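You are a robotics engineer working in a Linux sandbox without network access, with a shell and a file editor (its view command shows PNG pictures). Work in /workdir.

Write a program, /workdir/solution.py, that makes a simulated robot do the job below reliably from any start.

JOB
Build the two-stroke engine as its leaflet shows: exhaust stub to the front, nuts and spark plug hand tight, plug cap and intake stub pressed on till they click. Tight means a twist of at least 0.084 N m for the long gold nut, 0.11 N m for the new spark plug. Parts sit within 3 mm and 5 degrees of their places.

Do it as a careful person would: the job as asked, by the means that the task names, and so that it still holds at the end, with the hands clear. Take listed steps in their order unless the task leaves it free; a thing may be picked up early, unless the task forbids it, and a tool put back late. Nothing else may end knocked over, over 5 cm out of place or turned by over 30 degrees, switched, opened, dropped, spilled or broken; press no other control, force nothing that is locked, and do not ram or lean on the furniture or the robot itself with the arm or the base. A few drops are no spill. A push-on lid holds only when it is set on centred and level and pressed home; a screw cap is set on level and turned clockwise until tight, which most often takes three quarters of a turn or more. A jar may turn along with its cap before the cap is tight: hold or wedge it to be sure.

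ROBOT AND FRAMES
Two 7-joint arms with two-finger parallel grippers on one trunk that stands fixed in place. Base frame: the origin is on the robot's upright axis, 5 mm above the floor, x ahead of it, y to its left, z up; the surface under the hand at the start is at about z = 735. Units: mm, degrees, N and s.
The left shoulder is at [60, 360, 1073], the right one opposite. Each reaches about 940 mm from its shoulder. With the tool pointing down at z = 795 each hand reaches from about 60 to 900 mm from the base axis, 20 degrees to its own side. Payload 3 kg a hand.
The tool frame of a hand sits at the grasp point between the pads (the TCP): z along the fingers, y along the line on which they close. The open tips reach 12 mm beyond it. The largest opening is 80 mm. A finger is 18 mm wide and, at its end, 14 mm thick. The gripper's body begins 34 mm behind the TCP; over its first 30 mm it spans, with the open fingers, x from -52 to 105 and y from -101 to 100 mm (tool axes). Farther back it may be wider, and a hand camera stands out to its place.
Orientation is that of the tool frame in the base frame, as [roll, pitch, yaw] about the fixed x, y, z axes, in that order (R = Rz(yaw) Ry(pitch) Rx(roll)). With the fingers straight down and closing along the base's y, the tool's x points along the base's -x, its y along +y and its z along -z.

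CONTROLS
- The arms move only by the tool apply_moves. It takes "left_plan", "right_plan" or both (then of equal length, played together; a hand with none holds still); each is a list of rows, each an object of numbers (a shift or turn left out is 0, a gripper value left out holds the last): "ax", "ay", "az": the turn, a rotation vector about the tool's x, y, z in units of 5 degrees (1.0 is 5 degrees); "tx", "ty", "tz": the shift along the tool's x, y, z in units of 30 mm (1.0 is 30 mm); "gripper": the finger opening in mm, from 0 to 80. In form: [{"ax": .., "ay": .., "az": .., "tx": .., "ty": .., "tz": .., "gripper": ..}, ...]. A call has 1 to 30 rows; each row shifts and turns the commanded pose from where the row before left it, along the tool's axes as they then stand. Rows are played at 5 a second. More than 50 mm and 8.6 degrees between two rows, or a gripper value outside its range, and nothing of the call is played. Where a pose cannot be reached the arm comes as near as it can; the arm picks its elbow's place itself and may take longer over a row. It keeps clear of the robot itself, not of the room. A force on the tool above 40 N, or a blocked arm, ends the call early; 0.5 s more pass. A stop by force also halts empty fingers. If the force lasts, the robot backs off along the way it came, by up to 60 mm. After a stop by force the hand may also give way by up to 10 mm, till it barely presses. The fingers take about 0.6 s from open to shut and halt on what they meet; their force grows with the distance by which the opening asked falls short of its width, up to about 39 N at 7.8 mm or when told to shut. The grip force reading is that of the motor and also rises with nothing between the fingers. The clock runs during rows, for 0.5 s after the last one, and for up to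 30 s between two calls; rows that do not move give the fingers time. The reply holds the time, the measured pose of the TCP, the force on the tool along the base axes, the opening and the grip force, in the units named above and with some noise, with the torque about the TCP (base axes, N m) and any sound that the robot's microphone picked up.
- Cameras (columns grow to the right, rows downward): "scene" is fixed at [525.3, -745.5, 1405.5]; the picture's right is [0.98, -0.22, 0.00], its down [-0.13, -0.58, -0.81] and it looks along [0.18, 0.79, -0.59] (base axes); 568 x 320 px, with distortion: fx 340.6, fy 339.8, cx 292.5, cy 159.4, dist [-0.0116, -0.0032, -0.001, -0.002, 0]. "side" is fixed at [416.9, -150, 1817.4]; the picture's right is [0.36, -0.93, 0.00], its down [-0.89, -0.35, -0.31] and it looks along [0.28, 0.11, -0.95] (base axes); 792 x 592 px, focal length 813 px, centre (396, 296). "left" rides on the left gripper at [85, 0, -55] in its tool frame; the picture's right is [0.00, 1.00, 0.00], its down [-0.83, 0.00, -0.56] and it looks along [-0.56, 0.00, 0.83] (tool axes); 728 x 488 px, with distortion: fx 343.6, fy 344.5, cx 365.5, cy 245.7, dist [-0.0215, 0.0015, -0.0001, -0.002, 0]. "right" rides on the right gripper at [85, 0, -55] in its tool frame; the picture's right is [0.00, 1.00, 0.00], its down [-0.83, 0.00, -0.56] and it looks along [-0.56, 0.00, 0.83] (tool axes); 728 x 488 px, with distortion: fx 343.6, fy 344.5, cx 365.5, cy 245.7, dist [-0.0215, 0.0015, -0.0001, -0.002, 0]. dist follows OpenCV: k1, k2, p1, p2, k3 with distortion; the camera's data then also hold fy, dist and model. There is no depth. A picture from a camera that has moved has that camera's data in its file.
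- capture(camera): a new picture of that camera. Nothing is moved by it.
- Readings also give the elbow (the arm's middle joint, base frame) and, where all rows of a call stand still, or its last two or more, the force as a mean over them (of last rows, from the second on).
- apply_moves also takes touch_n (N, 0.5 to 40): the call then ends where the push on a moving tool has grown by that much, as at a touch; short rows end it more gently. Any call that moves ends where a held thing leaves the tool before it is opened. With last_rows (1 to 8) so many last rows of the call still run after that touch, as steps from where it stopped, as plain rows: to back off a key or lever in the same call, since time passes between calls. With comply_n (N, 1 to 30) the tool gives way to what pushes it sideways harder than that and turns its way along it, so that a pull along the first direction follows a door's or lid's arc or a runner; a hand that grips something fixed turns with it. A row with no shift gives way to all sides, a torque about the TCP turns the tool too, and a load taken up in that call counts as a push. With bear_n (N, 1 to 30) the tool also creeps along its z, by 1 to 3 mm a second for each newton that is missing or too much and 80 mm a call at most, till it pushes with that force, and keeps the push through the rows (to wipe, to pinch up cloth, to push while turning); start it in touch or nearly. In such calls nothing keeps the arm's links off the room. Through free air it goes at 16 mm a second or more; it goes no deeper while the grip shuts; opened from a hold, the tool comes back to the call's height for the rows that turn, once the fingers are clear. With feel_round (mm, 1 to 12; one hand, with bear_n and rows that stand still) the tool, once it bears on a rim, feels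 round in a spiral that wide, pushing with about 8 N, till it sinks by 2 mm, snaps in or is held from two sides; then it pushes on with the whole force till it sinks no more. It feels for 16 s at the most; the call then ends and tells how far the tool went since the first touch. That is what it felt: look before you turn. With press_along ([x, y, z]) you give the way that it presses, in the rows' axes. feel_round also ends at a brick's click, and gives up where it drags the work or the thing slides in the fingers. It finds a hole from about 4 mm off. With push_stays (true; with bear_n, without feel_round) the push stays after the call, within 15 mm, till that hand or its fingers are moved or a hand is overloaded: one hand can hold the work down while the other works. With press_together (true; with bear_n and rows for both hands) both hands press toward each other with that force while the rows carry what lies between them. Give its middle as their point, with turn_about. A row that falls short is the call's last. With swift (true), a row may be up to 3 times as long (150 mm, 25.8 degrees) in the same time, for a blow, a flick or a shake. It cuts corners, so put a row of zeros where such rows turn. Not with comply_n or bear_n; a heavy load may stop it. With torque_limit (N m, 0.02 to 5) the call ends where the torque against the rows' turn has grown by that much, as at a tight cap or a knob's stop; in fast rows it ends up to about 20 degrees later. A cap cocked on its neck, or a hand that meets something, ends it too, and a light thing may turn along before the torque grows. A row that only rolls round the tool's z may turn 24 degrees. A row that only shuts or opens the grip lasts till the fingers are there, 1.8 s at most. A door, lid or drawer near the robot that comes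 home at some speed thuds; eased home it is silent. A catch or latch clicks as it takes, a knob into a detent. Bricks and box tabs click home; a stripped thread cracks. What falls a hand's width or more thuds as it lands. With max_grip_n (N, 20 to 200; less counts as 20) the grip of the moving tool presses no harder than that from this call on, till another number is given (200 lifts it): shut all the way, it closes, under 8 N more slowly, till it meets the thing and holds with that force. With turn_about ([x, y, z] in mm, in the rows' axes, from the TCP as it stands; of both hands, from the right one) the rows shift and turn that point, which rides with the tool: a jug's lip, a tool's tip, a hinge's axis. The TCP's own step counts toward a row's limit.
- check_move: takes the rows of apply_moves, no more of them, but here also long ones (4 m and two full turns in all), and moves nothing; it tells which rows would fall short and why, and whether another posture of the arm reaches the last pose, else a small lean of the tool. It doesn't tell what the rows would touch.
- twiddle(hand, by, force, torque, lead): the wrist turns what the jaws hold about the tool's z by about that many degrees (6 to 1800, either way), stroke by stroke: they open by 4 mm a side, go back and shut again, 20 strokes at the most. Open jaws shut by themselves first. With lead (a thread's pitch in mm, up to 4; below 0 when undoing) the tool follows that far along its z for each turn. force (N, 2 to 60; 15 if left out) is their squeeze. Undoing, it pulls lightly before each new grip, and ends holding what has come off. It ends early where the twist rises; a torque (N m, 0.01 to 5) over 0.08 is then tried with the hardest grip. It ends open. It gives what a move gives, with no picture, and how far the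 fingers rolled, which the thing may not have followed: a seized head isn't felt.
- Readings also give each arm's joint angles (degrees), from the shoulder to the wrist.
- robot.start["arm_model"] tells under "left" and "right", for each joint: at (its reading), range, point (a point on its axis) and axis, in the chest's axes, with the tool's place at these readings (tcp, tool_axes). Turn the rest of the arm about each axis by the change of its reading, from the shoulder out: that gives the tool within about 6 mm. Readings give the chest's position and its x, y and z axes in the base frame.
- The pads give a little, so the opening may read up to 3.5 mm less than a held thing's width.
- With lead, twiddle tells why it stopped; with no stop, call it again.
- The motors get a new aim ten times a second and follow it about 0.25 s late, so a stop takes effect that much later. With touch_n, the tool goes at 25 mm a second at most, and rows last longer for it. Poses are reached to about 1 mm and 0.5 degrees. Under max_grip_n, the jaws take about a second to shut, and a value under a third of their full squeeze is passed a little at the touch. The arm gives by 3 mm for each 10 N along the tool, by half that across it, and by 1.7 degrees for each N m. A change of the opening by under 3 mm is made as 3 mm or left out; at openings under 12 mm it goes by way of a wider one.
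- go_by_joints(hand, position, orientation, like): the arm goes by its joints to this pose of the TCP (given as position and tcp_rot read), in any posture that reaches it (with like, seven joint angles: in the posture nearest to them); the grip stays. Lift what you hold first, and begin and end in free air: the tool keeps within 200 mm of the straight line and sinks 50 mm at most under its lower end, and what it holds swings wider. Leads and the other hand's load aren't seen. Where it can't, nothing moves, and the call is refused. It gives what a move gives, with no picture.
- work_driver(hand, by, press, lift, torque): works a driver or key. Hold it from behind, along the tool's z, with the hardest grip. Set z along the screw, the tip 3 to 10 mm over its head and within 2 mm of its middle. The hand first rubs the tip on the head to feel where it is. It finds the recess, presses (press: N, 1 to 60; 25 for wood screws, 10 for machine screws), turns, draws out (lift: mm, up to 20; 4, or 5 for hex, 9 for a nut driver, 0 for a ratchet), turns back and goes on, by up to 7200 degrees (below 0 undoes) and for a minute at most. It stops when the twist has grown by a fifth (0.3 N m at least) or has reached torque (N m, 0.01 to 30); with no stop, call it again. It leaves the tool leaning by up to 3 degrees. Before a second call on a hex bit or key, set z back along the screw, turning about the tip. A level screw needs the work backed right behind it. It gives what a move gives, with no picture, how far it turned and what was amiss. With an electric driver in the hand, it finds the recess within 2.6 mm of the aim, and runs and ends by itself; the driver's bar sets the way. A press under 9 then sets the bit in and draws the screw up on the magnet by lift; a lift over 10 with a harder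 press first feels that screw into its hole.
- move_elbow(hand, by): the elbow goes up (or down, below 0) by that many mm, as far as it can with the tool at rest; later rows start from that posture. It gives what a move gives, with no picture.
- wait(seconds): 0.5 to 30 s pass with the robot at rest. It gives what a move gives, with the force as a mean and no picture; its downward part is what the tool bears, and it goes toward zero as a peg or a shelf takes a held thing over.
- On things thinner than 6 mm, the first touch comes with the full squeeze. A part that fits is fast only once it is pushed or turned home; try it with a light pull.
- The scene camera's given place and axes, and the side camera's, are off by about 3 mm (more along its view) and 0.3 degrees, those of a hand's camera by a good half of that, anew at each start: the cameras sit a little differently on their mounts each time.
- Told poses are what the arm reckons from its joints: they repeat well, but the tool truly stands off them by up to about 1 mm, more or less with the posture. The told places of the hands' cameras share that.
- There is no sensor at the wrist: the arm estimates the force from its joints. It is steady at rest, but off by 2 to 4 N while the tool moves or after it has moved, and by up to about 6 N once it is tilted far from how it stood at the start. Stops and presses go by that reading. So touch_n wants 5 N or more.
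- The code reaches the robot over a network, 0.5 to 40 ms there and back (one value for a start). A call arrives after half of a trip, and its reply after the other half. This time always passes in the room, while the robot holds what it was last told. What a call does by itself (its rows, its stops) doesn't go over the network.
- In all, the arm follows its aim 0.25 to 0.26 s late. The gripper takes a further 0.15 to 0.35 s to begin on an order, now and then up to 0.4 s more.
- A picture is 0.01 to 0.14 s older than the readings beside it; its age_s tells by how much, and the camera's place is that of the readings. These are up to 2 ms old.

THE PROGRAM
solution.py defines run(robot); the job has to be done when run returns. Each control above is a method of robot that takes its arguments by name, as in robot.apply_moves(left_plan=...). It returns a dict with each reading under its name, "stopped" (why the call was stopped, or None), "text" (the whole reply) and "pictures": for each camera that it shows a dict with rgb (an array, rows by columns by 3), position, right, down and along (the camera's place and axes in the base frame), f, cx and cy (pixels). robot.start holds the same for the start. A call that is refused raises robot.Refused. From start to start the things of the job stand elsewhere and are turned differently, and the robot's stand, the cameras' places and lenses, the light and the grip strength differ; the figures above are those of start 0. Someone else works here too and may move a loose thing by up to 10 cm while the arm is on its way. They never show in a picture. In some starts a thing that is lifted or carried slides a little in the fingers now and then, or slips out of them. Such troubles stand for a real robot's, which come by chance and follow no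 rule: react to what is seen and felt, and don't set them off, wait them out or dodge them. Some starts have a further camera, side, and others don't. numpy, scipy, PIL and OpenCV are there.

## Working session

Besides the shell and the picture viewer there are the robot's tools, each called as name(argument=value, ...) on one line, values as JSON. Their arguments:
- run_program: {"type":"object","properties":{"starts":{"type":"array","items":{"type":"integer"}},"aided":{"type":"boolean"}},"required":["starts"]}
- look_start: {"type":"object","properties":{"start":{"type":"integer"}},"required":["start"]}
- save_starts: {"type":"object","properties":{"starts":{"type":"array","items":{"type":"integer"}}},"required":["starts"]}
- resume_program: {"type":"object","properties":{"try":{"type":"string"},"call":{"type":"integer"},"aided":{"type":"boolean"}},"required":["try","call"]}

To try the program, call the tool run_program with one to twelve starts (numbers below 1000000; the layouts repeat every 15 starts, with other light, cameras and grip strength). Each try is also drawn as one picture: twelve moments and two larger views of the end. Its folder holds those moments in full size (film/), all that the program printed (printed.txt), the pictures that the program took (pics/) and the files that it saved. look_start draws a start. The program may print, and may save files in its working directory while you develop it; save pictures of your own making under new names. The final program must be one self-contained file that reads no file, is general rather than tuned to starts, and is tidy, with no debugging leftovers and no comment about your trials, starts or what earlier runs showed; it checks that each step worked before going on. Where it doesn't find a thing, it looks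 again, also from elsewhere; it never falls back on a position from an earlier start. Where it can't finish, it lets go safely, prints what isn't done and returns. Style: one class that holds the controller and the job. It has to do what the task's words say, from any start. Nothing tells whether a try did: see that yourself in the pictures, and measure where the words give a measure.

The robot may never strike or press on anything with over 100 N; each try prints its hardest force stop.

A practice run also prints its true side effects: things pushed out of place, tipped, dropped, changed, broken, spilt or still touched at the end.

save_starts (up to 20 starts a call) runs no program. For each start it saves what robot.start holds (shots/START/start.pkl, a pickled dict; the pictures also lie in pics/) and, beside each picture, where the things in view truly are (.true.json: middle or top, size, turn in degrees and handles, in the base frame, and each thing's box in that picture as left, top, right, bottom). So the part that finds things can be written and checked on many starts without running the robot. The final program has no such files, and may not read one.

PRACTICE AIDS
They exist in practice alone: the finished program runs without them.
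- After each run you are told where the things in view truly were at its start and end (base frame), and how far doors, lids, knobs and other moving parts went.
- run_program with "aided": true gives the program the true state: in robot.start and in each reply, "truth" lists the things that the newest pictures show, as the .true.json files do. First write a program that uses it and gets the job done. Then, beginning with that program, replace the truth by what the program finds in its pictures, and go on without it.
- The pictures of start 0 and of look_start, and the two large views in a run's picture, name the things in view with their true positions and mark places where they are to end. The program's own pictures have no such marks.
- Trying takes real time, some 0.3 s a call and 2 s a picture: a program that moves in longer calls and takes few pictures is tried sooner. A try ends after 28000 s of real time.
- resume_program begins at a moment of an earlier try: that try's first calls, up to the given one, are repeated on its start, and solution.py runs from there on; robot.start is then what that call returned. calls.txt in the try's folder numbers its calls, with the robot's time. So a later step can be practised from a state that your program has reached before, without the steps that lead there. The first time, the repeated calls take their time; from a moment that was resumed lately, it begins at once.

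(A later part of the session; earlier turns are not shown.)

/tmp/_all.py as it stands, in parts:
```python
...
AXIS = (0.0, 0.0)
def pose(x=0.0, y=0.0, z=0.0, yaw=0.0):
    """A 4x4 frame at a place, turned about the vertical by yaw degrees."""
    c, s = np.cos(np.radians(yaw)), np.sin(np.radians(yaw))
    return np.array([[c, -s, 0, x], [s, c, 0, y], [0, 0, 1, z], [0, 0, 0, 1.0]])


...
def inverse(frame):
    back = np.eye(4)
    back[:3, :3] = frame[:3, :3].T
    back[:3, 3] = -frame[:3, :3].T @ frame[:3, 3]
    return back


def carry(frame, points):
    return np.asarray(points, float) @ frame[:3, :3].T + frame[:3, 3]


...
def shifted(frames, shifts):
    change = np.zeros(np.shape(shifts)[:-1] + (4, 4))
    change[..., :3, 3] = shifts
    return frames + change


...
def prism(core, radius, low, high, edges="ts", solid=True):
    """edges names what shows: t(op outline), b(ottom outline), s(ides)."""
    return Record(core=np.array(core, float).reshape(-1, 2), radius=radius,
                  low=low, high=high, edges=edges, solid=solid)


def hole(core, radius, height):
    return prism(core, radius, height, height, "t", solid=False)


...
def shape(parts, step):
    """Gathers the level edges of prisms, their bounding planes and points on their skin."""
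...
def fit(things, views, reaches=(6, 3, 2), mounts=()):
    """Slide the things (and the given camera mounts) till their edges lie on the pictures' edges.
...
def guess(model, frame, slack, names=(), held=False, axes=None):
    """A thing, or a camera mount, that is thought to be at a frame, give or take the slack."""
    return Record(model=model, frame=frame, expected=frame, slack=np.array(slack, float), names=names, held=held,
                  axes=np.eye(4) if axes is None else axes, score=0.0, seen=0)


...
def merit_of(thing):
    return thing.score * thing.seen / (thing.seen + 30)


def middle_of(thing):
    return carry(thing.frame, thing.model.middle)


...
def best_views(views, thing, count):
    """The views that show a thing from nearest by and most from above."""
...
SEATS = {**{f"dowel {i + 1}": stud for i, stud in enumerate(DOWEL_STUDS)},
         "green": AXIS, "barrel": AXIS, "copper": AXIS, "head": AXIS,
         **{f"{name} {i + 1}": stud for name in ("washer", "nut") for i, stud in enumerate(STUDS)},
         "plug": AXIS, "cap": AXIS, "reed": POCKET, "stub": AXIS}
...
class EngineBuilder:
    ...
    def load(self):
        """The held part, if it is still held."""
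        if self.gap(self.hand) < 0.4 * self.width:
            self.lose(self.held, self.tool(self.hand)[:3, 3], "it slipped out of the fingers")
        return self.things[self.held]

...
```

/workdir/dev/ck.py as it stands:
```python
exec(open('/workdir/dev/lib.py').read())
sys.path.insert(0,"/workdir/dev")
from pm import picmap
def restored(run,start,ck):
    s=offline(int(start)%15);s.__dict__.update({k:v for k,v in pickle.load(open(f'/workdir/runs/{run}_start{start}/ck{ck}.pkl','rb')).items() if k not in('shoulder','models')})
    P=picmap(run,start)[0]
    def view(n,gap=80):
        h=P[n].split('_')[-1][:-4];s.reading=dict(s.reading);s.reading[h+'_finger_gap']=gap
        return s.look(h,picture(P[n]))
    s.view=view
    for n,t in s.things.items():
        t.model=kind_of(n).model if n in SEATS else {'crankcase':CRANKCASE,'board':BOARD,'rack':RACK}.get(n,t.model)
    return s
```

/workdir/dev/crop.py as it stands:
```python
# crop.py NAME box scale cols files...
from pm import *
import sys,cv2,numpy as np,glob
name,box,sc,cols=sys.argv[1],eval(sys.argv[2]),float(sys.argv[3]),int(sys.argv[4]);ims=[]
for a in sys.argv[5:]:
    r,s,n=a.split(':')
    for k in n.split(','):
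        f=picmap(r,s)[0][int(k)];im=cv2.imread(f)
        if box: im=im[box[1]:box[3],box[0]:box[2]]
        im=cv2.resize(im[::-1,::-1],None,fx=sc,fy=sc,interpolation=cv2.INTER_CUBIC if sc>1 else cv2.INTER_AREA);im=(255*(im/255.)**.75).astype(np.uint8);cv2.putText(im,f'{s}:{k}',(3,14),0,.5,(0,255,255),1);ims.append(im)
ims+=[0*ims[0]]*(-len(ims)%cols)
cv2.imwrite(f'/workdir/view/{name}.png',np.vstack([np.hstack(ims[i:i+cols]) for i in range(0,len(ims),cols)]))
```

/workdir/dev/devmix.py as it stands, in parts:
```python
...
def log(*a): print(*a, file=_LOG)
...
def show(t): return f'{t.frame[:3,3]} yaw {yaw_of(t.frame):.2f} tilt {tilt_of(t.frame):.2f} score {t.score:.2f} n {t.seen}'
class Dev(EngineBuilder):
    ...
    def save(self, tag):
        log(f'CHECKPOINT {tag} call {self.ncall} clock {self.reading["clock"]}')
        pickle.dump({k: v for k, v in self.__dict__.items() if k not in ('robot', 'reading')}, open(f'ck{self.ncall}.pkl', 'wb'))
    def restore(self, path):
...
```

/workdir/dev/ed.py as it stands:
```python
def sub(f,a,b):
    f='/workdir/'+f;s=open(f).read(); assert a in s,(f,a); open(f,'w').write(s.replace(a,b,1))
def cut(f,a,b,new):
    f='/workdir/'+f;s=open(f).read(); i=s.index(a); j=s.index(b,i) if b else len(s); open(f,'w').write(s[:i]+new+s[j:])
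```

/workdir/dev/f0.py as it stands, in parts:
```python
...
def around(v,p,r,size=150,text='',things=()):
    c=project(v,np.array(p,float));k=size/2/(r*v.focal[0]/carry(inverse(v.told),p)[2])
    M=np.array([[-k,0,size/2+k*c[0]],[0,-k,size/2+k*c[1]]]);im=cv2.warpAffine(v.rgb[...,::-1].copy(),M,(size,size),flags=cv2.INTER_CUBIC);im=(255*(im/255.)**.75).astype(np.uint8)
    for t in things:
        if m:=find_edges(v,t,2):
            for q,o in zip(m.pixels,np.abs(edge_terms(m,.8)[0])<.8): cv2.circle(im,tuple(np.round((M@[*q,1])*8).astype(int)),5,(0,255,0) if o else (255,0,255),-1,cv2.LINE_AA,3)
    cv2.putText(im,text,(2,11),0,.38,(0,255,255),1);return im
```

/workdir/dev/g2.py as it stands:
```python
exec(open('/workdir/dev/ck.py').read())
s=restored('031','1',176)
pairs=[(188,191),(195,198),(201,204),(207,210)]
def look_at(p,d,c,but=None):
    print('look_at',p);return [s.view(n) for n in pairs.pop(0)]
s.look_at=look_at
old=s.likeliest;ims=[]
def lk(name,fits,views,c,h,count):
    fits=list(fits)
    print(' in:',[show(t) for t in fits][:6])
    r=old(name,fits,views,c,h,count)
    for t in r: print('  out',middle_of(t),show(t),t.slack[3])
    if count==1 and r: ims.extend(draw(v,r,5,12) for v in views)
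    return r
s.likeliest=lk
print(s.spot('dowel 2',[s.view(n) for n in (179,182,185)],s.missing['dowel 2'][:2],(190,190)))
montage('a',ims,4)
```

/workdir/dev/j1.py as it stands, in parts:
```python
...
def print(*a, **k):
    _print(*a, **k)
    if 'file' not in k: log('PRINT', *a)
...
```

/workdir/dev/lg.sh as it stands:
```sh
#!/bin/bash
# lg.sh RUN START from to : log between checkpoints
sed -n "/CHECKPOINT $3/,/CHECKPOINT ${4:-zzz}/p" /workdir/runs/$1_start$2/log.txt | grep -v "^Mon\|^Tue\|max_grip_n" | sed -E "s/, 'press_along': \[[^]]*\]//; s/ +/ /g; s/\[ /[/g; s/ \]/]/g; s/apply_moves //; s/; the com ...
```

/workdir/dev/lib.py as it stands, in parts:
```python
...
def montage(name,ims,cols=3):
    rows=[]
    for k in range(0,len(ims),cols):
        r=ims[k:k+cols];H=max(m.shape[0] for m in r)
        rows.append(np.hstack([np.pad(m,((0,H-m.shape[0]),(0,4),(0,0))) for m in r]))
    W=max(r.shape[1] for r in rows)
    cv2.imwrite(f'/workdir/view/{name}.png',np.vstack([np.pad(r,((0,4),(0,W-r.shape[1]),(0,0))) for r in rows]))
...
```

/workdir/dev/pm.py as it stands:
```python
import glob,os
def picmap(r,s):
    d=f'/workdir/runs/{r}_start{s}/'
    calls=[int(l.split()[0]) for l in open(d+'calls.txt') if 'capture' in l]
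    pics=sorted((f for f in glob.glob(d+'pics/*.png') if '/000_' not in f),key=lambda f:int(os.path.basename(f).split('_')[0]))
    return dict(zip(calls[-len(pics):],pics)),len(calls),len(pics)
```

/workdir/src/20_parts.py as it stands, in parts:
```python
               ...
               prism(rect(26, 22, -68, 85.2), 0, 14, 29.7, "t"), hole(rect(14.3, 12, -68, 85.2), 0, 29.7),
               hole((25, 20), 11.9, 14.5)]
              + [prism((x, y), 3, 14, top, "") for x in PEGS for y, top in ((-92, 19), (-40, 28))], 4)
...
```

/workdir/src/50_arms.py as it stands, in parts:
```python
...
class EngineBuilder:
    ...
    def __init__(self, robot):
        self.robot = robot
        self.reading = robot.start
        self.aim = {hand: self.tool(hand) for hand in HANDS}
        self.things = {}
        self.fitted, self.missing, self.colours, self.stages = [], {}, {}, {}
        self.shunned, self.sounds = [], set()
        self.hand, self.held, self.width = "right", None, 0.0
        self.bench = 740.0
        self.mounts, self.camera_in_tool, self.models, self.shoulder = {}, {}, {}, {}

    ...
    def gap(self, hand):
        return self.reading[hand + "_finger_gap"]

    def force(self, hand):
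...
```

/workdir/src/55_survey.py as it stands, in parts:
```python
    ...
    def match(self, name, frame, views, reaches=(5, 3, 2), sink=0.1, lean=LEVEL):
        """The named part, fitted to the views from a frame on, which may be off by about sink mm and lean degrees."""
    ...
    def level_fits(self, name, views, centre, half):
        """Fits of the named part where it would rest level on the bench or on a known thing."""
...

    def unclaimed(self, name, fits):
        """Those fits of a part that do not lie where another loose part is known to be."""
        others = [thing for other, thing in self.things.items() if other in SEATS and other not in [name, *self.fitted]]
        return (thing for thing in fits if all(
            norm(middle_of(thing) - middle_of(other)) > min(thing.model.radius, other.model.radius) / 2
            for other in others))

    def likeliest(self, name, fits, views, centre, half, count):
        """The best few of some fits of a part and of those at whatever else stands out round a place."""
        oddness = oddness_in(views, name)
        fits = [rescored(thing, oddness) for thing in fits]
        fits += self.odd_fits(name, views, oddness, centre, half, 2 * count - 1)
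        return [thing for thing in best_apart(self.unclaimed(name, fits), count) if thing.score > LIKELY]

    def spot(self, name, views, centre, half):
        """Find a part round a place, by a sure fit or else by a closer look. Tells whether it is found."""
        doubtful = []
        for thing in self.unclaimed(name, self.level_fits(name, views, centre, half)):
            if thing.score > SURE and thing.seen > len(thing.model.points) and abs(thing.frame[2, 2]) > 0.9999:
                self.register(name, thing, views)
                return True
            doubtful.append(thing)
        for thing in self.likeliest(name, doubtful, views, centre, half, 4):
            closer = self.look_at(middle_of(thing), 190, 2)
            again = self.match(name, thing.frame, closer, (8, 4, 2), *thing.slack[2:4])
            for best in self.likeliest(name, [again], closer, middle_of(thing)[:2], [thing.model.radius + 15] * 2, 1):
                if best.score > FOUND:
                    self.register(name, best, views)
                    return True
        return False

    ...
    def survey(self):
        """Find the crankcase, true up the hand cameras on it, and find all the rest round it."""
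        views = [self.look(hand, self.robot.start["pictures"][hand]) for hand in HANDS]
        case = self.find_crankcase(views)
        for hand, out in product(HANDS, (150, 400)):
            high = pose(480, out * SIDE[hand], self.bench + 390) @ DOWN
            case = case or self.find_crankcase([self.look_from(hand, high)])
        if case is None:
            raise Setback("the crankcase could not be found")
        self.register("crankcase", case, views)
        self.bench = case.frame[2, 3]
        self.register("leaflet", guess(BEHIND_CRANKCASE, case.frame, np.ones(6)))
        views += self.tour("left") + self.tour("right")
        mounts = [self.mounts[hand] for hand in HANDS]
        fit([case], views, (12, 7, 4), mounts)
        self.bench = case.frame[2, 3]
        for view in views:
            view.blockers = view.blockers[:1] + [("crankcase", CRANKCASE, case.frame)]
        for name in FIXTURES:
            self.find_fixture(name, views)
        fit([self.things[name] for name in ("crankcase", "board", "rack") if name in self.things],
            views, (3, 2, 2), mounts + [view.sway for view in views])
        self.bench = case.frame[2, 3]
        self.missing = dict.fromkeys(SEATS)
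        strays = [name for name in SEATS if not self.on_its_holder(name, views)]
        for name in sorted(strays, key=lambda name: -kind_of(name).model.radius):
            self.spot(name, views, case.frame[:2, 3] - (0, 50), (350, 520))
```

```bash
cd /workdir && export OMP_NUM_THREADS=1 && cat > /tmp/e.py <<'E'
exec(open('/workdir/dev/ed.py').read())
f='src/55_survey.py'
cut(f,'    def unclaimed(','    def likeliest(','''    def fits_round(self, name, thing, views):
        """Fits of a part from many starts round a rough one."""
        middle, scatter = middle_of(thing), [thing.model.radius / 2] * 2 + [0, 25]
        for *shift, yaw in np.random.default_rng(0).normal(0, np.linspace(0, scatter, 200)):
            start = pose(*middle + shift, yaw) @ shifted(thing.frame, -middle)
            yield self.match(name, start, views, (6, 3, 2), *thing.slack[2:4])

    def unclaimed(self, name, fits):
        """Those fits of a part that lie neither on another loose part nor on what stood there from the first."""
        others = [thing for other, thing in self.things.items() if other in SEATS and other not in [name, *self.fitted]]
        for thing in fits:
            middle, radius = middle_of(thing), thing.model.radius
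            if norm(middle - self.first_places.get(name, middle)) > radius:
                if merit_of(self.match(name, thing.frame, self.first_views, (2,))) > max(0.3, thing.score - 0.25):
                    continue
            if all(norm(middle - middle_of(other)) > min(radius, other.model.radius) / 2 for other in others):
                yield thing

''')
sub(f,'''            again = self.match(name, thing.frame, closer, (8, 4, 2), *thing.slack[2:4])
            for best in self.likeliest(name, [again], closer,''','''            again = self.fits_round(name, thing, closer)
            for best in self.likeliest(name, again, closer,''')
sub(f,'''            self.spot(name, views, case.frame[:2, 3] - (0, 50), (350, 520))
''','''            self.spot(name, views, case.frame[:2, 3] - (0, 50), (350, 520))
        self.first_views, self.first_places = views, {name: middle_of(thing) for name, thing in self.things.items()}
''')
sub('src/50_arms.py','''        self.shunned, self.sounds = [], set()
''','''        self.first_views, self.first_places, self.shunned, self.sounds = [], {}, [], set()
''')
sub('dev/ck.py','''    return s
''','''    if not s.first_views:
        cks=sorted(int(f.split('/ck')[1][:-4]) for f in glob.glob(f'/workdir/runs/{run}_start{start}/ck*.pkl'))
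        now=s.things;s.things=pickle.load(open(f'/workdir/runs/{run}_start{start}/ck{cks[0]}.pkl','rb'))['things']
        s.first_views=[view(n) for n in sorted(P) if n<=cks[0]][:14];s.first_places={n:middle_of(t) for n,t in s.things.items()};s.things=now
    return s
''')
sub('dev/devmix.py',"if k not in ('robot', 'reading')}","if k not in ('robot', 'reading', 'first_views')}")
E
python3 /tmp/e.py; tail -8 dev/ck.py; python3 dev/g2.py | cut -c1-200 | grep -v "^ in"; cat > dev/g4.py <<'E'
exec(open('/workdir/dev/ck.py').read())
s=restored('031','1',176);name='dowel 2'
V=[s.view(n) for n in (215,218,221,224,228,231,234,240,243,246,250,253,256,259)];case=s.things['crankcase'].frame[:2,3]
for fp in ({},s.first_places):
    s.first_places=fp;t0=time.time()
    L=list(s.unclaimed(name,s.level_fits(name,V,case-50,(400,600))))
    for t in s.likeliest(name,L,V,case-50,(400,600),4): print(middle_of(t),show(t),merit_of(s.match(name,t.frame,s.first_views,(2,))))
    print(time.time()-t0)
E
python3 dev/g4.py
```

```text
    s.view=view
    for n,t in s.things.items():
        t.model=kind_of(n).model if n in SEATS else {'crankcase':CRANKCASE,'board':BOARD,'rack':RACK}.get(n,t.model)
    if not s.first_views:
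        cks=sorted(int(f.split('/ck')[1][:-4]) for f in glob.glob(f'/workdir/runs/{run}_start{start}/ck*.pkl'))
        now=s.things;s.things=pickle.load(open(f'/workdir/runs/{run}_start{start}/ck{cks[0]}.pkl','rb'))['things']
        s.first_views=[view(n) for n in sorted(P) if n<=cks[0]][:14];s.first_places={n:middle_of(t) for n,t in s.things.items()};s.things=now
    return s
  out [ 640.79 -175.71  735.74] [ 633.57 -177.75  735.74] yaw 13.20 tilt 90.00 score 0.53 n 311 0.02
  out [ 678.61 -116.87  745.19] [ 671.6  -118.79  743.34] yaw 25.51 tilt 75.66 score 0.43 n 305 6.0
  out [682.91 -89.43 805.36] [684.26 -96.81 805.36] yaw 97.70 tilt 90.00 score 0.40 n 306 0.02
  out [ 708.28 -199.8   758.72] [ 708.52 -206.68  755.73] yaw 99.22 tilt 66.51 score 0.40 n 198 6.0
look_at [ 640.79 -175.71  735.74]
  out [ 639.01 -169.45  735.69] [ 632.88 -173.78  735.69] yaw 33.14 tilt 90.00 score 0.69 n 206 0.02
True
[595.32 447.25 738.85] [596.28 449.41 731.73] yaw -2.99 tilt 18.41 score 0.52 n 316 0.384504785471069
[ 858.64 -313.86  752.13] [ 858.64 -313.86  744.63] yaw -0.00 tilt 0.00 score 0.51 n 369 0.0
[ 637.   -170.06  738.26] [ 636.99 -170.05  730.76] yaw -4.25 tilt 0.09 score 0.48 n 412 0.07907868769927551
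[1021.11  550.84  737.99] [1014.65  548.23  740.78] yaw -107.69 tilt 111.81 score 0.54 n 105 0.3948161804663844
36.64051055908203
[ 858.64 -313.86  752.13] [ 858.64 -313.86  744.63] yaw -0.00 tilt 0.00 score 0.51 n 369 0.0
[ 637.   -170.06  738.26] [ 636.99 -170.05  730.76] yaw -4.25 tilt 0.09 score 0.48 n 412 0.07907868769927551
[ 676.75 -505.89  735.69] [ 678.87 -513.08  735.69] yaw 48.60 tilt 89.96 score 0.42 n 351 0.2570794228840239
[720.58 458.74 737.86] [720.58 458.74 730.36] yaw 0.00 tilt 0.00 score 0.42 n 212 0.2969894220677968
34.867228507995605
```

```bash
cd /workdir && export OMP_NUM_THREADS=1 && cat > dev/g5.py <<'E'
exec(open('/workdir/dev/f0.py').read())
s=restored('031','1',176);name='dowel 2'
V=[s.view(n) for n in (215,218,221,224,228,231,234,240,243,246,250,253,256,259)]
f=s.things['board'].frame@pose(72,75,14)
best=max((( (t:=guess(shape([prism(AXIS,r,0,h,'ts')],1),f,[.5,.5,.01,.01,.01,.01])),fit([t],V,(2,2)),r,h) for r in np.arange(3,6.1,.5) for h in range(6,30,2)),key=lambda a:a[0].score)
t=best[0];print(best[2:],show(t),carry(inverse(s.things['board'].frame),t.frame[:3,3]))
montage('a',[around(v,middle_of(t),25,200,things=[t]) for v in best_views(V,t,4)],4)
E
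python3 dev/g5.py
```

```text
Traceback (most recent call last):
  File "/workdir/dev/g5.py", line 5, in <module>
    best=max((( (t:=guess(shape([prism(AXIS,r,0,h,'ts')],1),f,[.5,.5,.01,.01,.01,.01])),fit([t],V,(2,2)),r,h) for r in np.arange(3,6.1,.5) for h in range(6,30,2)),key=lambda a:a[0].score)
  File "/workdir/dev/g5.py", line 5, in <genexpr>
    best=max((( (t:=guess(shape([prism(AXIS,r,0,h,'ts')],1),f,[.5,.5,.01,.01,.01,.01])),fit([t],V,(2,2)),r,h) for r in np.arange(3,6.1,.5) for h in range(6,30,2)),key=lambda a:a[0].score)
                          ~~~~~^^^^^^^^^^^^^^^^^^^^^^^^^^^^
  File "/tmp/_all.py", line 208, in shape
    skins = [skin([part], 10) for part in parts if part.solid]
             ~~~~^^^^^^^^^^^^
  File "/tmp/_all.py", line 185, in skin
    rim = np.vstack([outline(part, spacing)[0]] + [part.core] * (part.radius == 0))
                                                  ~~~~~~~~~~~~^~~~~~~~~~~~~~~~~~~~
TypeError: can't multiply sequence by non-int of type 'numpy.bool'
```

View /workdir/view/a.png

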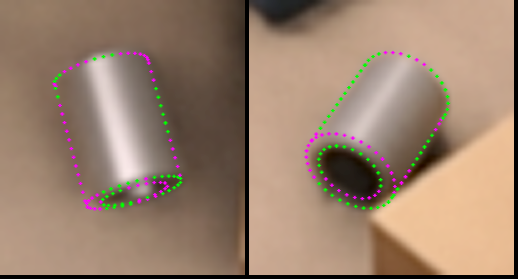

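```bash
cd /workdir && export OMP_NUM_THREADS=1 && sed -i 's/np.arange(3,6.1,.5)/np.arange(3,6.1,.5).tolist()/' dev/g5.py && python3 dev/g5.py
```

```text
(4.5, 8) [ 858.97 -313.74  744.48] yaw -76.30 tilt 0.00 score 0.64 n 248 [71.86 73.31 14.  ]
```

View /workdir/view/a.png

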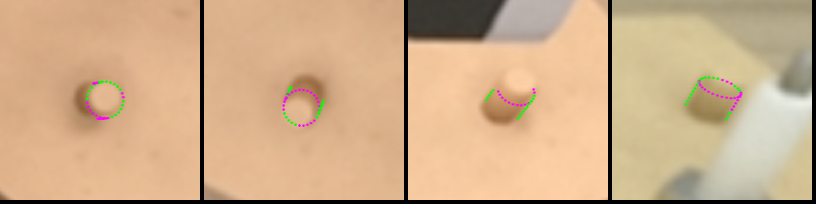

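```bash
cd /workdir && python3 - <<'E'
exec(open('/workdir/dev/ed.py').read())
sub('src/20_parts.py','''               hole((25, 20), 11.9, 14.5)]''','''               hole((25, 20), 11.9, 14.5), prism((72, 75), 4.5, 14, 22, "")]''')
E
grep -n -B6 -A4 "#152 joints" runs/031_start0/log.txt | cut -c1-260; sed -n 148,154p runs/031_start0/calls.txt; echo; grep -n -B6 -A4 "#146 joints" runs/031_start4/log.txt | cut -c1-260; echo; dev/lg.sh 031 4 plug reed
```

```text
35-  #144 apply_moves right {'max_grip_n': 200} p[705.4, 16.6, 843.3] F[2.4, 3.2, -1.5] gap 9.4/39.2 
36-  #146 apply_moves right {'bear_n': 12, 'press_along': [0.8090169943749475, -0.006155160268719817, 0.5877530236541474]} p[706.0, 16.9, 843.3] F[-2.0, 2.0, 11.7] gap 9.4/39.8 
37- worked [(np.float64(88.0), 0), (np.float64(0.0), 0)]
38-CHECKPOINT dowel 2 call 149 clock 256.9
39-Mon Jan  4 08:36:59 2027
40-PLAN dowel 2 right c16 det1 tilt 10 grip 9 w10.5 yaw -173 turn -69 span 714 open 22 CRAMPED swivel 37 7s
41:  #152 joints right [  4.  71.  40.  48. -31.  77.  26.] [ 26.   5. -42. -13.  19. -12. -40.]
42-  #152 go_by_joints right {} p[794.2, 5.3, 817.3] F[0.7, -1.0, -0.6] gap 20.3/0.1 stopped (right hand): the force on the tool passed its limit at 69 N (the readings are from after the stop); the commanded pose is now the measured one
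43- at [764.9  -50.27 735.11] yaw 5.86 tilt 0.00 score 0.86 n 315 turn err 9.2
44-  #163 apply_moves right {'max_grip_n': 200} p[765.0, -51.8, 753.4] F[-0.8, -0.4, 0.0] gap 9.4/38.6 
45- hold #166 [  2.77   0.48 -18.16] r[-0.   -8.55  0.  ] 0.71/51 firm 9.4
148 254.6 s apply_moves
149 256.9 s apply_moves
150 264.9 s apply_moves
151 269.0 s apply_moves
152 271.2 s go_by_joints
153 273.5 s apply_moves
154 273.5 s capture

38-PLAN dowel 2 right c11 det0 tilt 45 grip 45 w10.5 yaw -82 turn -37 span 360 open 20 1s
39- at [ 337.33 -226.78  739.92] yaw 36.08 tilt 89.97 score 0.56 n 286 turn err -4.1
40-  #136 apply_moves right {'max_grip_n': 200} p[334.2, -211.9, 749.8] F[0.4, -1.6, -1.6] gap 9.3/37.6 
41- hold #139 [ -1.96  -0.31 -19.42] r[-0.42 42.77  0.15] 0.73/55 LOOSE 9.3
42-  #142 joints right [ 36.  29.  -2. 102.  65.  33. -96.] [-2. -0.  2.  0. -1. -1.  1.]
43- hold #144 [  0.63  -0.29 -21.82] r[-1.3  33.8   1.16] 0.82/61 LOOSE 9.3
44:  #146 joints right [ 38.  29.   3.  99. -48.  38.  88.] [ 50.  19. -57.   5.  70. -16. -46.]
45-  #146 go_by_joints right {} p[632.0, 85.1, 935.4] F[-0.9, 2.1, -1.5] gap 9.0/37.5 stopped (right hand): the force on the tool passed its limit at 44 N (the readings are from after the stop); the commanded pose is now the measured one
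46- hold #148 [ -0.06  -0.25 -23.53] r[-1.   35.07  0.75] 0.81/64 LOOSE 9.0
47- hold #158 [ -0.06  -1.31 -23.53] r[-1.   35.07  0.74] 0.66/62 firm 9.0
48- hold #165 [ -0.06  -2.32 -23.53] r[-0.99 35.07  0.73] 0.66/69 firm 9.0

CHECKPOINT plug call 593 clock 1475.4
PLAN plug right c0 det0 tilt 0 grip 0 w11.2 yaw -165 turn -39 span 540 open 27 0s
 #596 joints right [-25. -33. -0. 136. 0. 78. -10.] [0. -0. -0. -0. -0. 0. 0.]
 at [675.72 -261.82 741.08] yaw 13.58 tilt 0.03 score 0.76 n 793 
 hold #608 [0.02 -0.09 -46.03] r[-0.05 0.19 0.29] 0.76/215 LOOSE 11.1
 hold #613 [0.03 -0.09 -46.03] r[-0.05 0.18 0.11] 0.74/215 firm 11.1
 hold #616 [0. -0.08 -46.03] r[-0.04 0.21 -0.04] 0.70/215 firm 11.1
 line_up ([-0.36 -0. 175.19] r[-0. -0. 150.09], drop 0.0)
 #617 right {touch_n: 6} p[665.7, 52.7, 956.2] F[1.5, -0.1, -1.2] gap 11.1/38.3 row 6: TOUCH
 lower True 4.5 [0.16 -0.08 0.35] r[-0.04 0.11 0.14]
 guide #621 h -0.2 [-0.65 0.01 175.3] r[-0.38 -0.36 28.22] 0.79/263
 #626 joints left [27. 27. 0. 92. -0. 62. 14.] [-0. -0. 0. 0. -0. 0. 0.]
 guide #628 h -0.5 [0.55 0.02 174.98] r[-1.22 0.33 28.78] 0.72/264
 #630 twiddle left {by: 1800, lead: 1.25, torque: 0.14} p[665.5, 52.0, 951.6] F[-0.3, -2.3, 0.5] gap 18.9/0.0 fingers rolled: 1130.0 | strokes: 7
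 #631 twiddle left {by: 1052.6139843232386, lead: 1.25, torque: 0.14} p[664.7, 51.2, 951.0] F[-0.6, -0.7, 0.3] gap 18.9/0.0 fingers rolled: 287.0 | strokes: 4 | stopped: the twist at the wrist rose to the torqu
 #632 twiddle left {by: 90, lead: 1.25, torque: 0.2} p[661.2, 55.1, 951.1] F[0.0, -2.1, -0.1] gap 18.9/0.0 fingers rolled: 90.0 | strokes: 2
 guide #634 h -5.5 [-0.34 -0.03 169.99] r[0.52 -0.45 37.] 0.81/259
CHECKPOINT cap call 634 clock 1644.2
PLAN cap right c0 det0 tilt 0 grip 0 w20.6 yaw -166 turn -34 span 574 open 33 0s
 #635 joints left [27. 26. 0. 94. -1. 60. -200.] [-1. -0. 1. 0. -0. -0. 0.]
 at [715.93 -322.02 748.87] yaw 14.06 tilt 0.00 score 0.78 n 343 
 hold #650 [-1.24 0.14 -33.26] r[0. 2.4 -0.] 0.52/81 LOOSE 19.5
 hold #655 [-0.78 -0.66 -36.77] r[-1.2 1.25 0.02] 0.50/81 LOOSE 19.5
 hold #662 [-0.78 -0.86 -36.77] r[-1.21 1.25 0.02] 0.45/82 firm 19.5
 line_up ([-0.87 0.68 206.64] r[-0. -0. 142.24], drop 0.0)
 #663 right {touch_n: 6} p[666.0, 53.0, 1007.1] F[1.2, 0.3, -0.7] gap 19.5/37.8 row 5: TOUCH
 #664 right {bear_n: 9, feel_round: 3} p[662.9, 51.6, 996.8] F[1.0, 0.0, 1.1] gap 19.5/37.8 the right tool went since the first touch: [-2.5, -1.1, -7.5] | row 5: it sank and bears again, or is held from two si
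 #665 right {touch_n: 6} p[662.8, 51.5, 996.8] F[2.5, -0.7, 0.8] gap 19.5/38.6 row 3: TOUCH
 #666 right {bear_n: 9, feel_round: 3} p[659.1, 45.9, 987.9] F[-0.4, -0.8, -0.6] gap 19.5/38.3 the right tool went since the first touch: [-4.1, -5.6, -9.0] | row 5: it sank and bears again, or is held from two
 #667 right {touch_n: 6} p[658.3, 45.6, 987.3] F[-0.2, -0.6, -0.7] gap 19.5/37.9 row 3: TOUCH
 #668 right {bear_n: 9, feel_round: 3} p[653.7, 49.2, 979.4] F[-0.8, 1.9, 7.0] gap 19.5/38.0 the right tool went since the first touch: [-4.8, 3.2, -7.9]
 #669 right {touch_n: 6} p[653.6, 49.0, 979.5] F[-0.3, 2.2, -0.9] gap 19.5/38.3 row 2: TOUCH
 lower True 6.0 [-13.45 4.88 1.47] r[-0.72 1.85 0.87]
 #670 right {bear_n: 30} p[653.6, 49.6, 978.9] F[-5.3, -0.5, 28.4] gap 19.5/38.2 
 #671 right {} p[653.6, 51.0, 973.8] F[-4.9, -1.8, 3.0] gap 19.8/38.2 row 5: the force on the tool passed its limit at 49 N (the readings are from after the stop)
 hold #673 [-0.78 -0.45 -36.77] r[-1.21 1.25 0.03] 0.21/82 firm 19.8
 hold #676 [-3.73 1.03 -40.54] r[0.21 7.33 -0.73] 0.42/99 LOOSE 19.8
 hold #679 [-3.73 1.05 -40.54] r[0.22 7.33 -0.73] 0.32/99 firm 19.8
 hold #686 [-3.73 1. -40.54] r[0.24 7.33 -0.73] 0.44/98 firm 19.8
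 line_up ([-0.85 0.47 206.96] r[-0. -0. 142.23], drop 0.0)
 #688 right {touch_n: 6} p[665.9, 51.1, 996.2] F[0.2, 0.1, 1.9] gap 19.8/38.1 row 4: TOUCH
 #689 right {bear_n: 9, feel_round: 3} p[658.5, 46.5, 982.1] F[-0.3, -0.6, 0.4] gap 19.8/38.0 the right tool went since the first touch: [-6.7, -4.6, -13.1] | row 5: it sank and bears again, or is held from two
 #690 right {touch_n: 6} p[658.4, 46.7, 982.3] F[-0.1, -0.3, 0.5] gap 19.8/37.9 row 1: TOUCH
 lower True 6.0 [-9.11 1.04 0.01] r[-0.23 0.73 0.17]
 #691 right {bear_n: 30} p[657.8, 45.5, 978.4] F[-11.5, -10.4, 26.4] gap 19.8/38.1 
 #692 right {} p[658.6, 45.3, 978.2] F[-3.1, -1.5, 3.1] gap 19.8/38.5 row 5: the force on the tool passed its limit at 44 N (the readings are from after the stop)
 hold #694 [-8.84 1.41 -41.79] r[0.63 15.49 -0.89] 0.49/98 LOOSE 19.8
 hold #697 [-8.84 1.45 -41.79] r[0.63 15.49 -0.89] 0.36/101 firm 19.8
 hold #700 [-13.76 1.51 -48.72] r[1.19 20.18 -1.23] 0.51/104 LOOSE 19.8
 hold #703 [-13.75 1.52 -48.72] r[1.18 20.18 -1.23] 0.43/104 firm 19.8
 line_up ([-0.87 0.29 207.47] r[-0. -0. 142.22], drop 0.0)
 #705 right {touch_n: 6} p[663.1, 50.5, 1015.9] F[-0.6, -1.0, -0.6] gap 19.8/37.6 row 3: TOUCH
 #706 right {bear_n: 9, feel_round: 3} p[655.2, 45.3, 974.9] F[1.1, -0.1, 0.4] gap 19.8/38.0 the right tool went since the first touch: [-7.9, -5.0, -41.0] | row 5: it sank and bears again, or is held from two 
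 lower True 6.0 [-10.43 1.67 -17.75] r[0.03 1.16 -0.33]
 #707 right {bear_n: 30} p[654.5, 43.3, 966.3] F[-10.4, -9.3, 23.6] gap 19.8/37.6 
 #708 right {} p[654.8, 42.3, 962.8] F[-3.4, 0.1, 3.5] gap 19.8/38.3 row 6: the force on the tool passed its limit at 47 N (the readings are from after the stop)
 hold #710 [-22.63 -0.08 -41.57] r[-0.09 34.4 -0.36] 0.83/81 LOOSE 19.8
 #712 joints right [52. 41. -6. 88. 50. 34. -80.] [-2. -0. 3. 0. -3. -1. 1.]
 hold #714 [-22.64 -0.17 -41.57] r[-0.08 34.41 -0.37] 0.81/79 firm 19.8
 hold #718 [-22.64 -0.13 -41.57] r[-0.08 34.41 -0.37] 0.73/79 firm 19.8
 line_up ([-160. -135. 0.] r[0. 0. -169.02], drop 0.0)
 #719 right {touch_n: 6} p[563.5, 230.7, 782.4] F[1.8, 0.4, -0.1] gap 19.8/38.1 row 4: TOUCH
 lower True 8.0 [0.59 -0.09 0.7] r[0.03 -0.19 -0.07]
PLAN cap left c0 det0 tilt 0 grip 0 w20.6 yaw 150 turn 29 span 441 open 33 0s
 #725 joints right [-25. -33. 0. 135. -0. 78. -10.] [1. -0. -1. 0. -0. -0. 0.]
 at [563.77 233.77 735.26] yaw -30.00 tilt 0.01 score 0.85 n 343 
 hold #737 [-0.77 -0.38 -34.29] r[0. 0.08 -0.] 0.88/100 firm 21.0
 hold #741 [-0.76 -0.31 -34.3] r[0.02 0.08 -0.] 0.81/88 firm 21.0
 hold #749 [-0.76 -0.34 -34.3] r[0.04 0.08 -0.] 0.78/88 firm 21.0
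 line_up ([0.42 0.61 207.16] r[-0. -0. 67.01], drop 0.0)
 #751 left {touch_n: 6} p[667.1, 51.6, 976.3] F[-0.8, 0.2, 0.9] gap 21.0/37.7 row 7: TOUCH
 lower True 6.0 [0.22 0.07 0.21] r[0.04 -0.02 -0.14]
 #752 left {bear_n: 30} p[666.7, 51.8, 974.8] F[-12.4, 7.1, 28.6] gap 21.0/38.1 heard: snap
 guide #756 h -1.5 [0.04 0.89 205.45] r[-0.07 0.29 37.] 0.79/114
CHECKPOINT reed call 756 clock 1834.3
```

```bash
cd /workdir/dev && python3 crop.py a "(265,230,465,430)" 1.1 6 031:4:650,655,662,673,686,694,703,710,737 && cat dev/h0.py 2>/dev/null; cat h0.py
```

```text
exec(open('/workdir/dev/ck.py').read())
G=pickle.load(open('/tmp/holds.pkl','rb'))
def hview(g,c):
    v=make_view(picture(c.path),g.mount);v.tool=v.told@inverse(g.cit);v.blockers=[('fingers',fingers_at(round(c.gap*2)/2),v.tool)];return v
def held(g,f): return guess(kind_of(g.name).model,f,np.ones(6),(g.name,),held=True)
def tile(g,c,f,size=200,dots=True):
    v=hview(g,c);t=held(g,f);im=draw(v,[t],sc=6,pad=14,maxw=size)
    if not dots:
        m=find_edges(v,t,2);px=m.pixels;x0,y0=np.maximum(px.min(0)-14,0).astype(int);x1,y1=(px.max(0)+14).astype(int)
        im=cv2.resize(v.rgb[y0:y1,x0:x1,::-1],im.shape[1::-1],interpolation=cv2.INTER_CUBIC);im=(255*(im/255.)**.75).astype(np.uint8)[::-1,::-1].copy()
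    cv2.putText(im,f'{g.id}#{c.call}',(2,12),0,.4,(0,255,255),1);return im
def plumb_of(view): return twist((0, 0, PAD + 2), (0, np.degrees(np.arctan2(-view.tool[2, 0], -view.tool[2, 2])), 0))
def helddims(word,build,dims,free):
    items=[]
    for g in G:
        if g.name.split()[0]!=word or g.checks[0].loose: continue
        for c in g.checks:
            if c.loose: break
            v=hview(g,c);items.append((v,guess(None,g.prior,[.05,.5,.4,.05,.05,.2],(g.name,),True,inverse(g.prior)@plumb_of(v))))
    for it in range(7):
        M=build(Record(**dims));alts=[build(Record(**{**dims,k:dims[k]+1e-4})) for k in free];A=np.eye(len(free))*3;b=np.zeros(len(free))
        for v,t in items:
            t.model=M;fit([t],[v],(3,2));m=find_edges(v,t,2)
            if not m: continue
            miss,w,J,_=edge_terms(m,1.0);eye=inverse(inverse(camera_of(v))@frame_in(v,t))[:3,3];P=edges_from(M,eye)[0]
            idx=np.argmin(((m.points[:,None]-P[None])**2).sum(2),1)
            D=np.array([((Q-P)[idx]*J[:,:3]).sum(1)/1e-4 if (Q:=edges_from(a,eye)[0]).shape==P.shape else 0*miss for a in alts]).T
            A+=(D.T*w)@D;b+=(D.T*w)@miss
        if it in(0,6): print(word,len(items),{k:round(float(dims[k]),2) for k in free},'score',np.percentile([t.score for v,t in items],[5,25,50]),'sink',np.percentile([(t.frame-t.expected)[2,3] for v,t in items],[10,50,90]))
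        for k,d in zip(free,1.5*np.linalg.solve(A,b)): dims[k]+=float(d)
```

View /workdir/view/a.png

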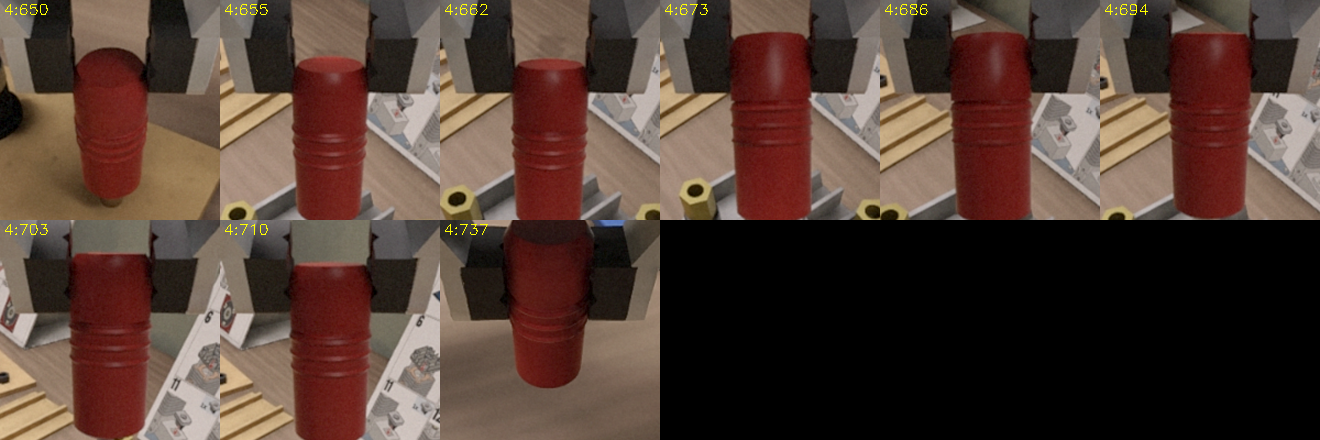

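```bash
cd /workdir && ls dev/h*.py; ls -la /tmp/holds.pkl; grep -l "check_hold" dev/*.py; python3 - <<'E'
import glob,re,collections
# low-score holds in 031
for d in sorted(glob.glob('/workdir/runs/031_start*')):
    n=None;out=collections.defaultdict(list)
    for l in open(d+'/log.txt'):
        if m:=re.match(r'PLAN (\w+)',l): n=m[1]
        if m:=re.match(r' hold #(\d+) .* ([\d.]+)/(\d+) (\w+)',l):
            if float(m[2])<.55: out[n].append(f'{m[1]}:{m[2][1:]}{m[4][0]}')
    print(d[-7:],dict(out))
E
```

```text
dev/h0.py
dev/h1.py
dev/h2.py
dev/holds.py
-rw-r--r-- 1 agent agent 151714 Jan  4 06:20 /tmp/holds.pkl
dev/j1.py
_start0 {'reed': ['71:.38f', '76:.40f', '83:.40f']}
_start1 {'dowel': ['174:.46f']}
start11 {'washer': ['373:.50f', '382:.51f']}
start12 {}
start13 {'stub': ['651:.54f', '657:.50f']}
start14 {'washer': ['330:.50f'], 'plug': ['707:.53f']}
start16 {'copper': ['255:.17f']}
_start2 {}
_start4 {'cap': ['650:.52L', '655:.50L', '662:.45f', '673:.21f', '676:.42L', '679:.32f', '686:.44f', '694:.49L', '697:.36f', '700:.51L', '703:.43f']}
start42 {}
_start6 {'green': ['155:.09f']}
_start8 {}
```

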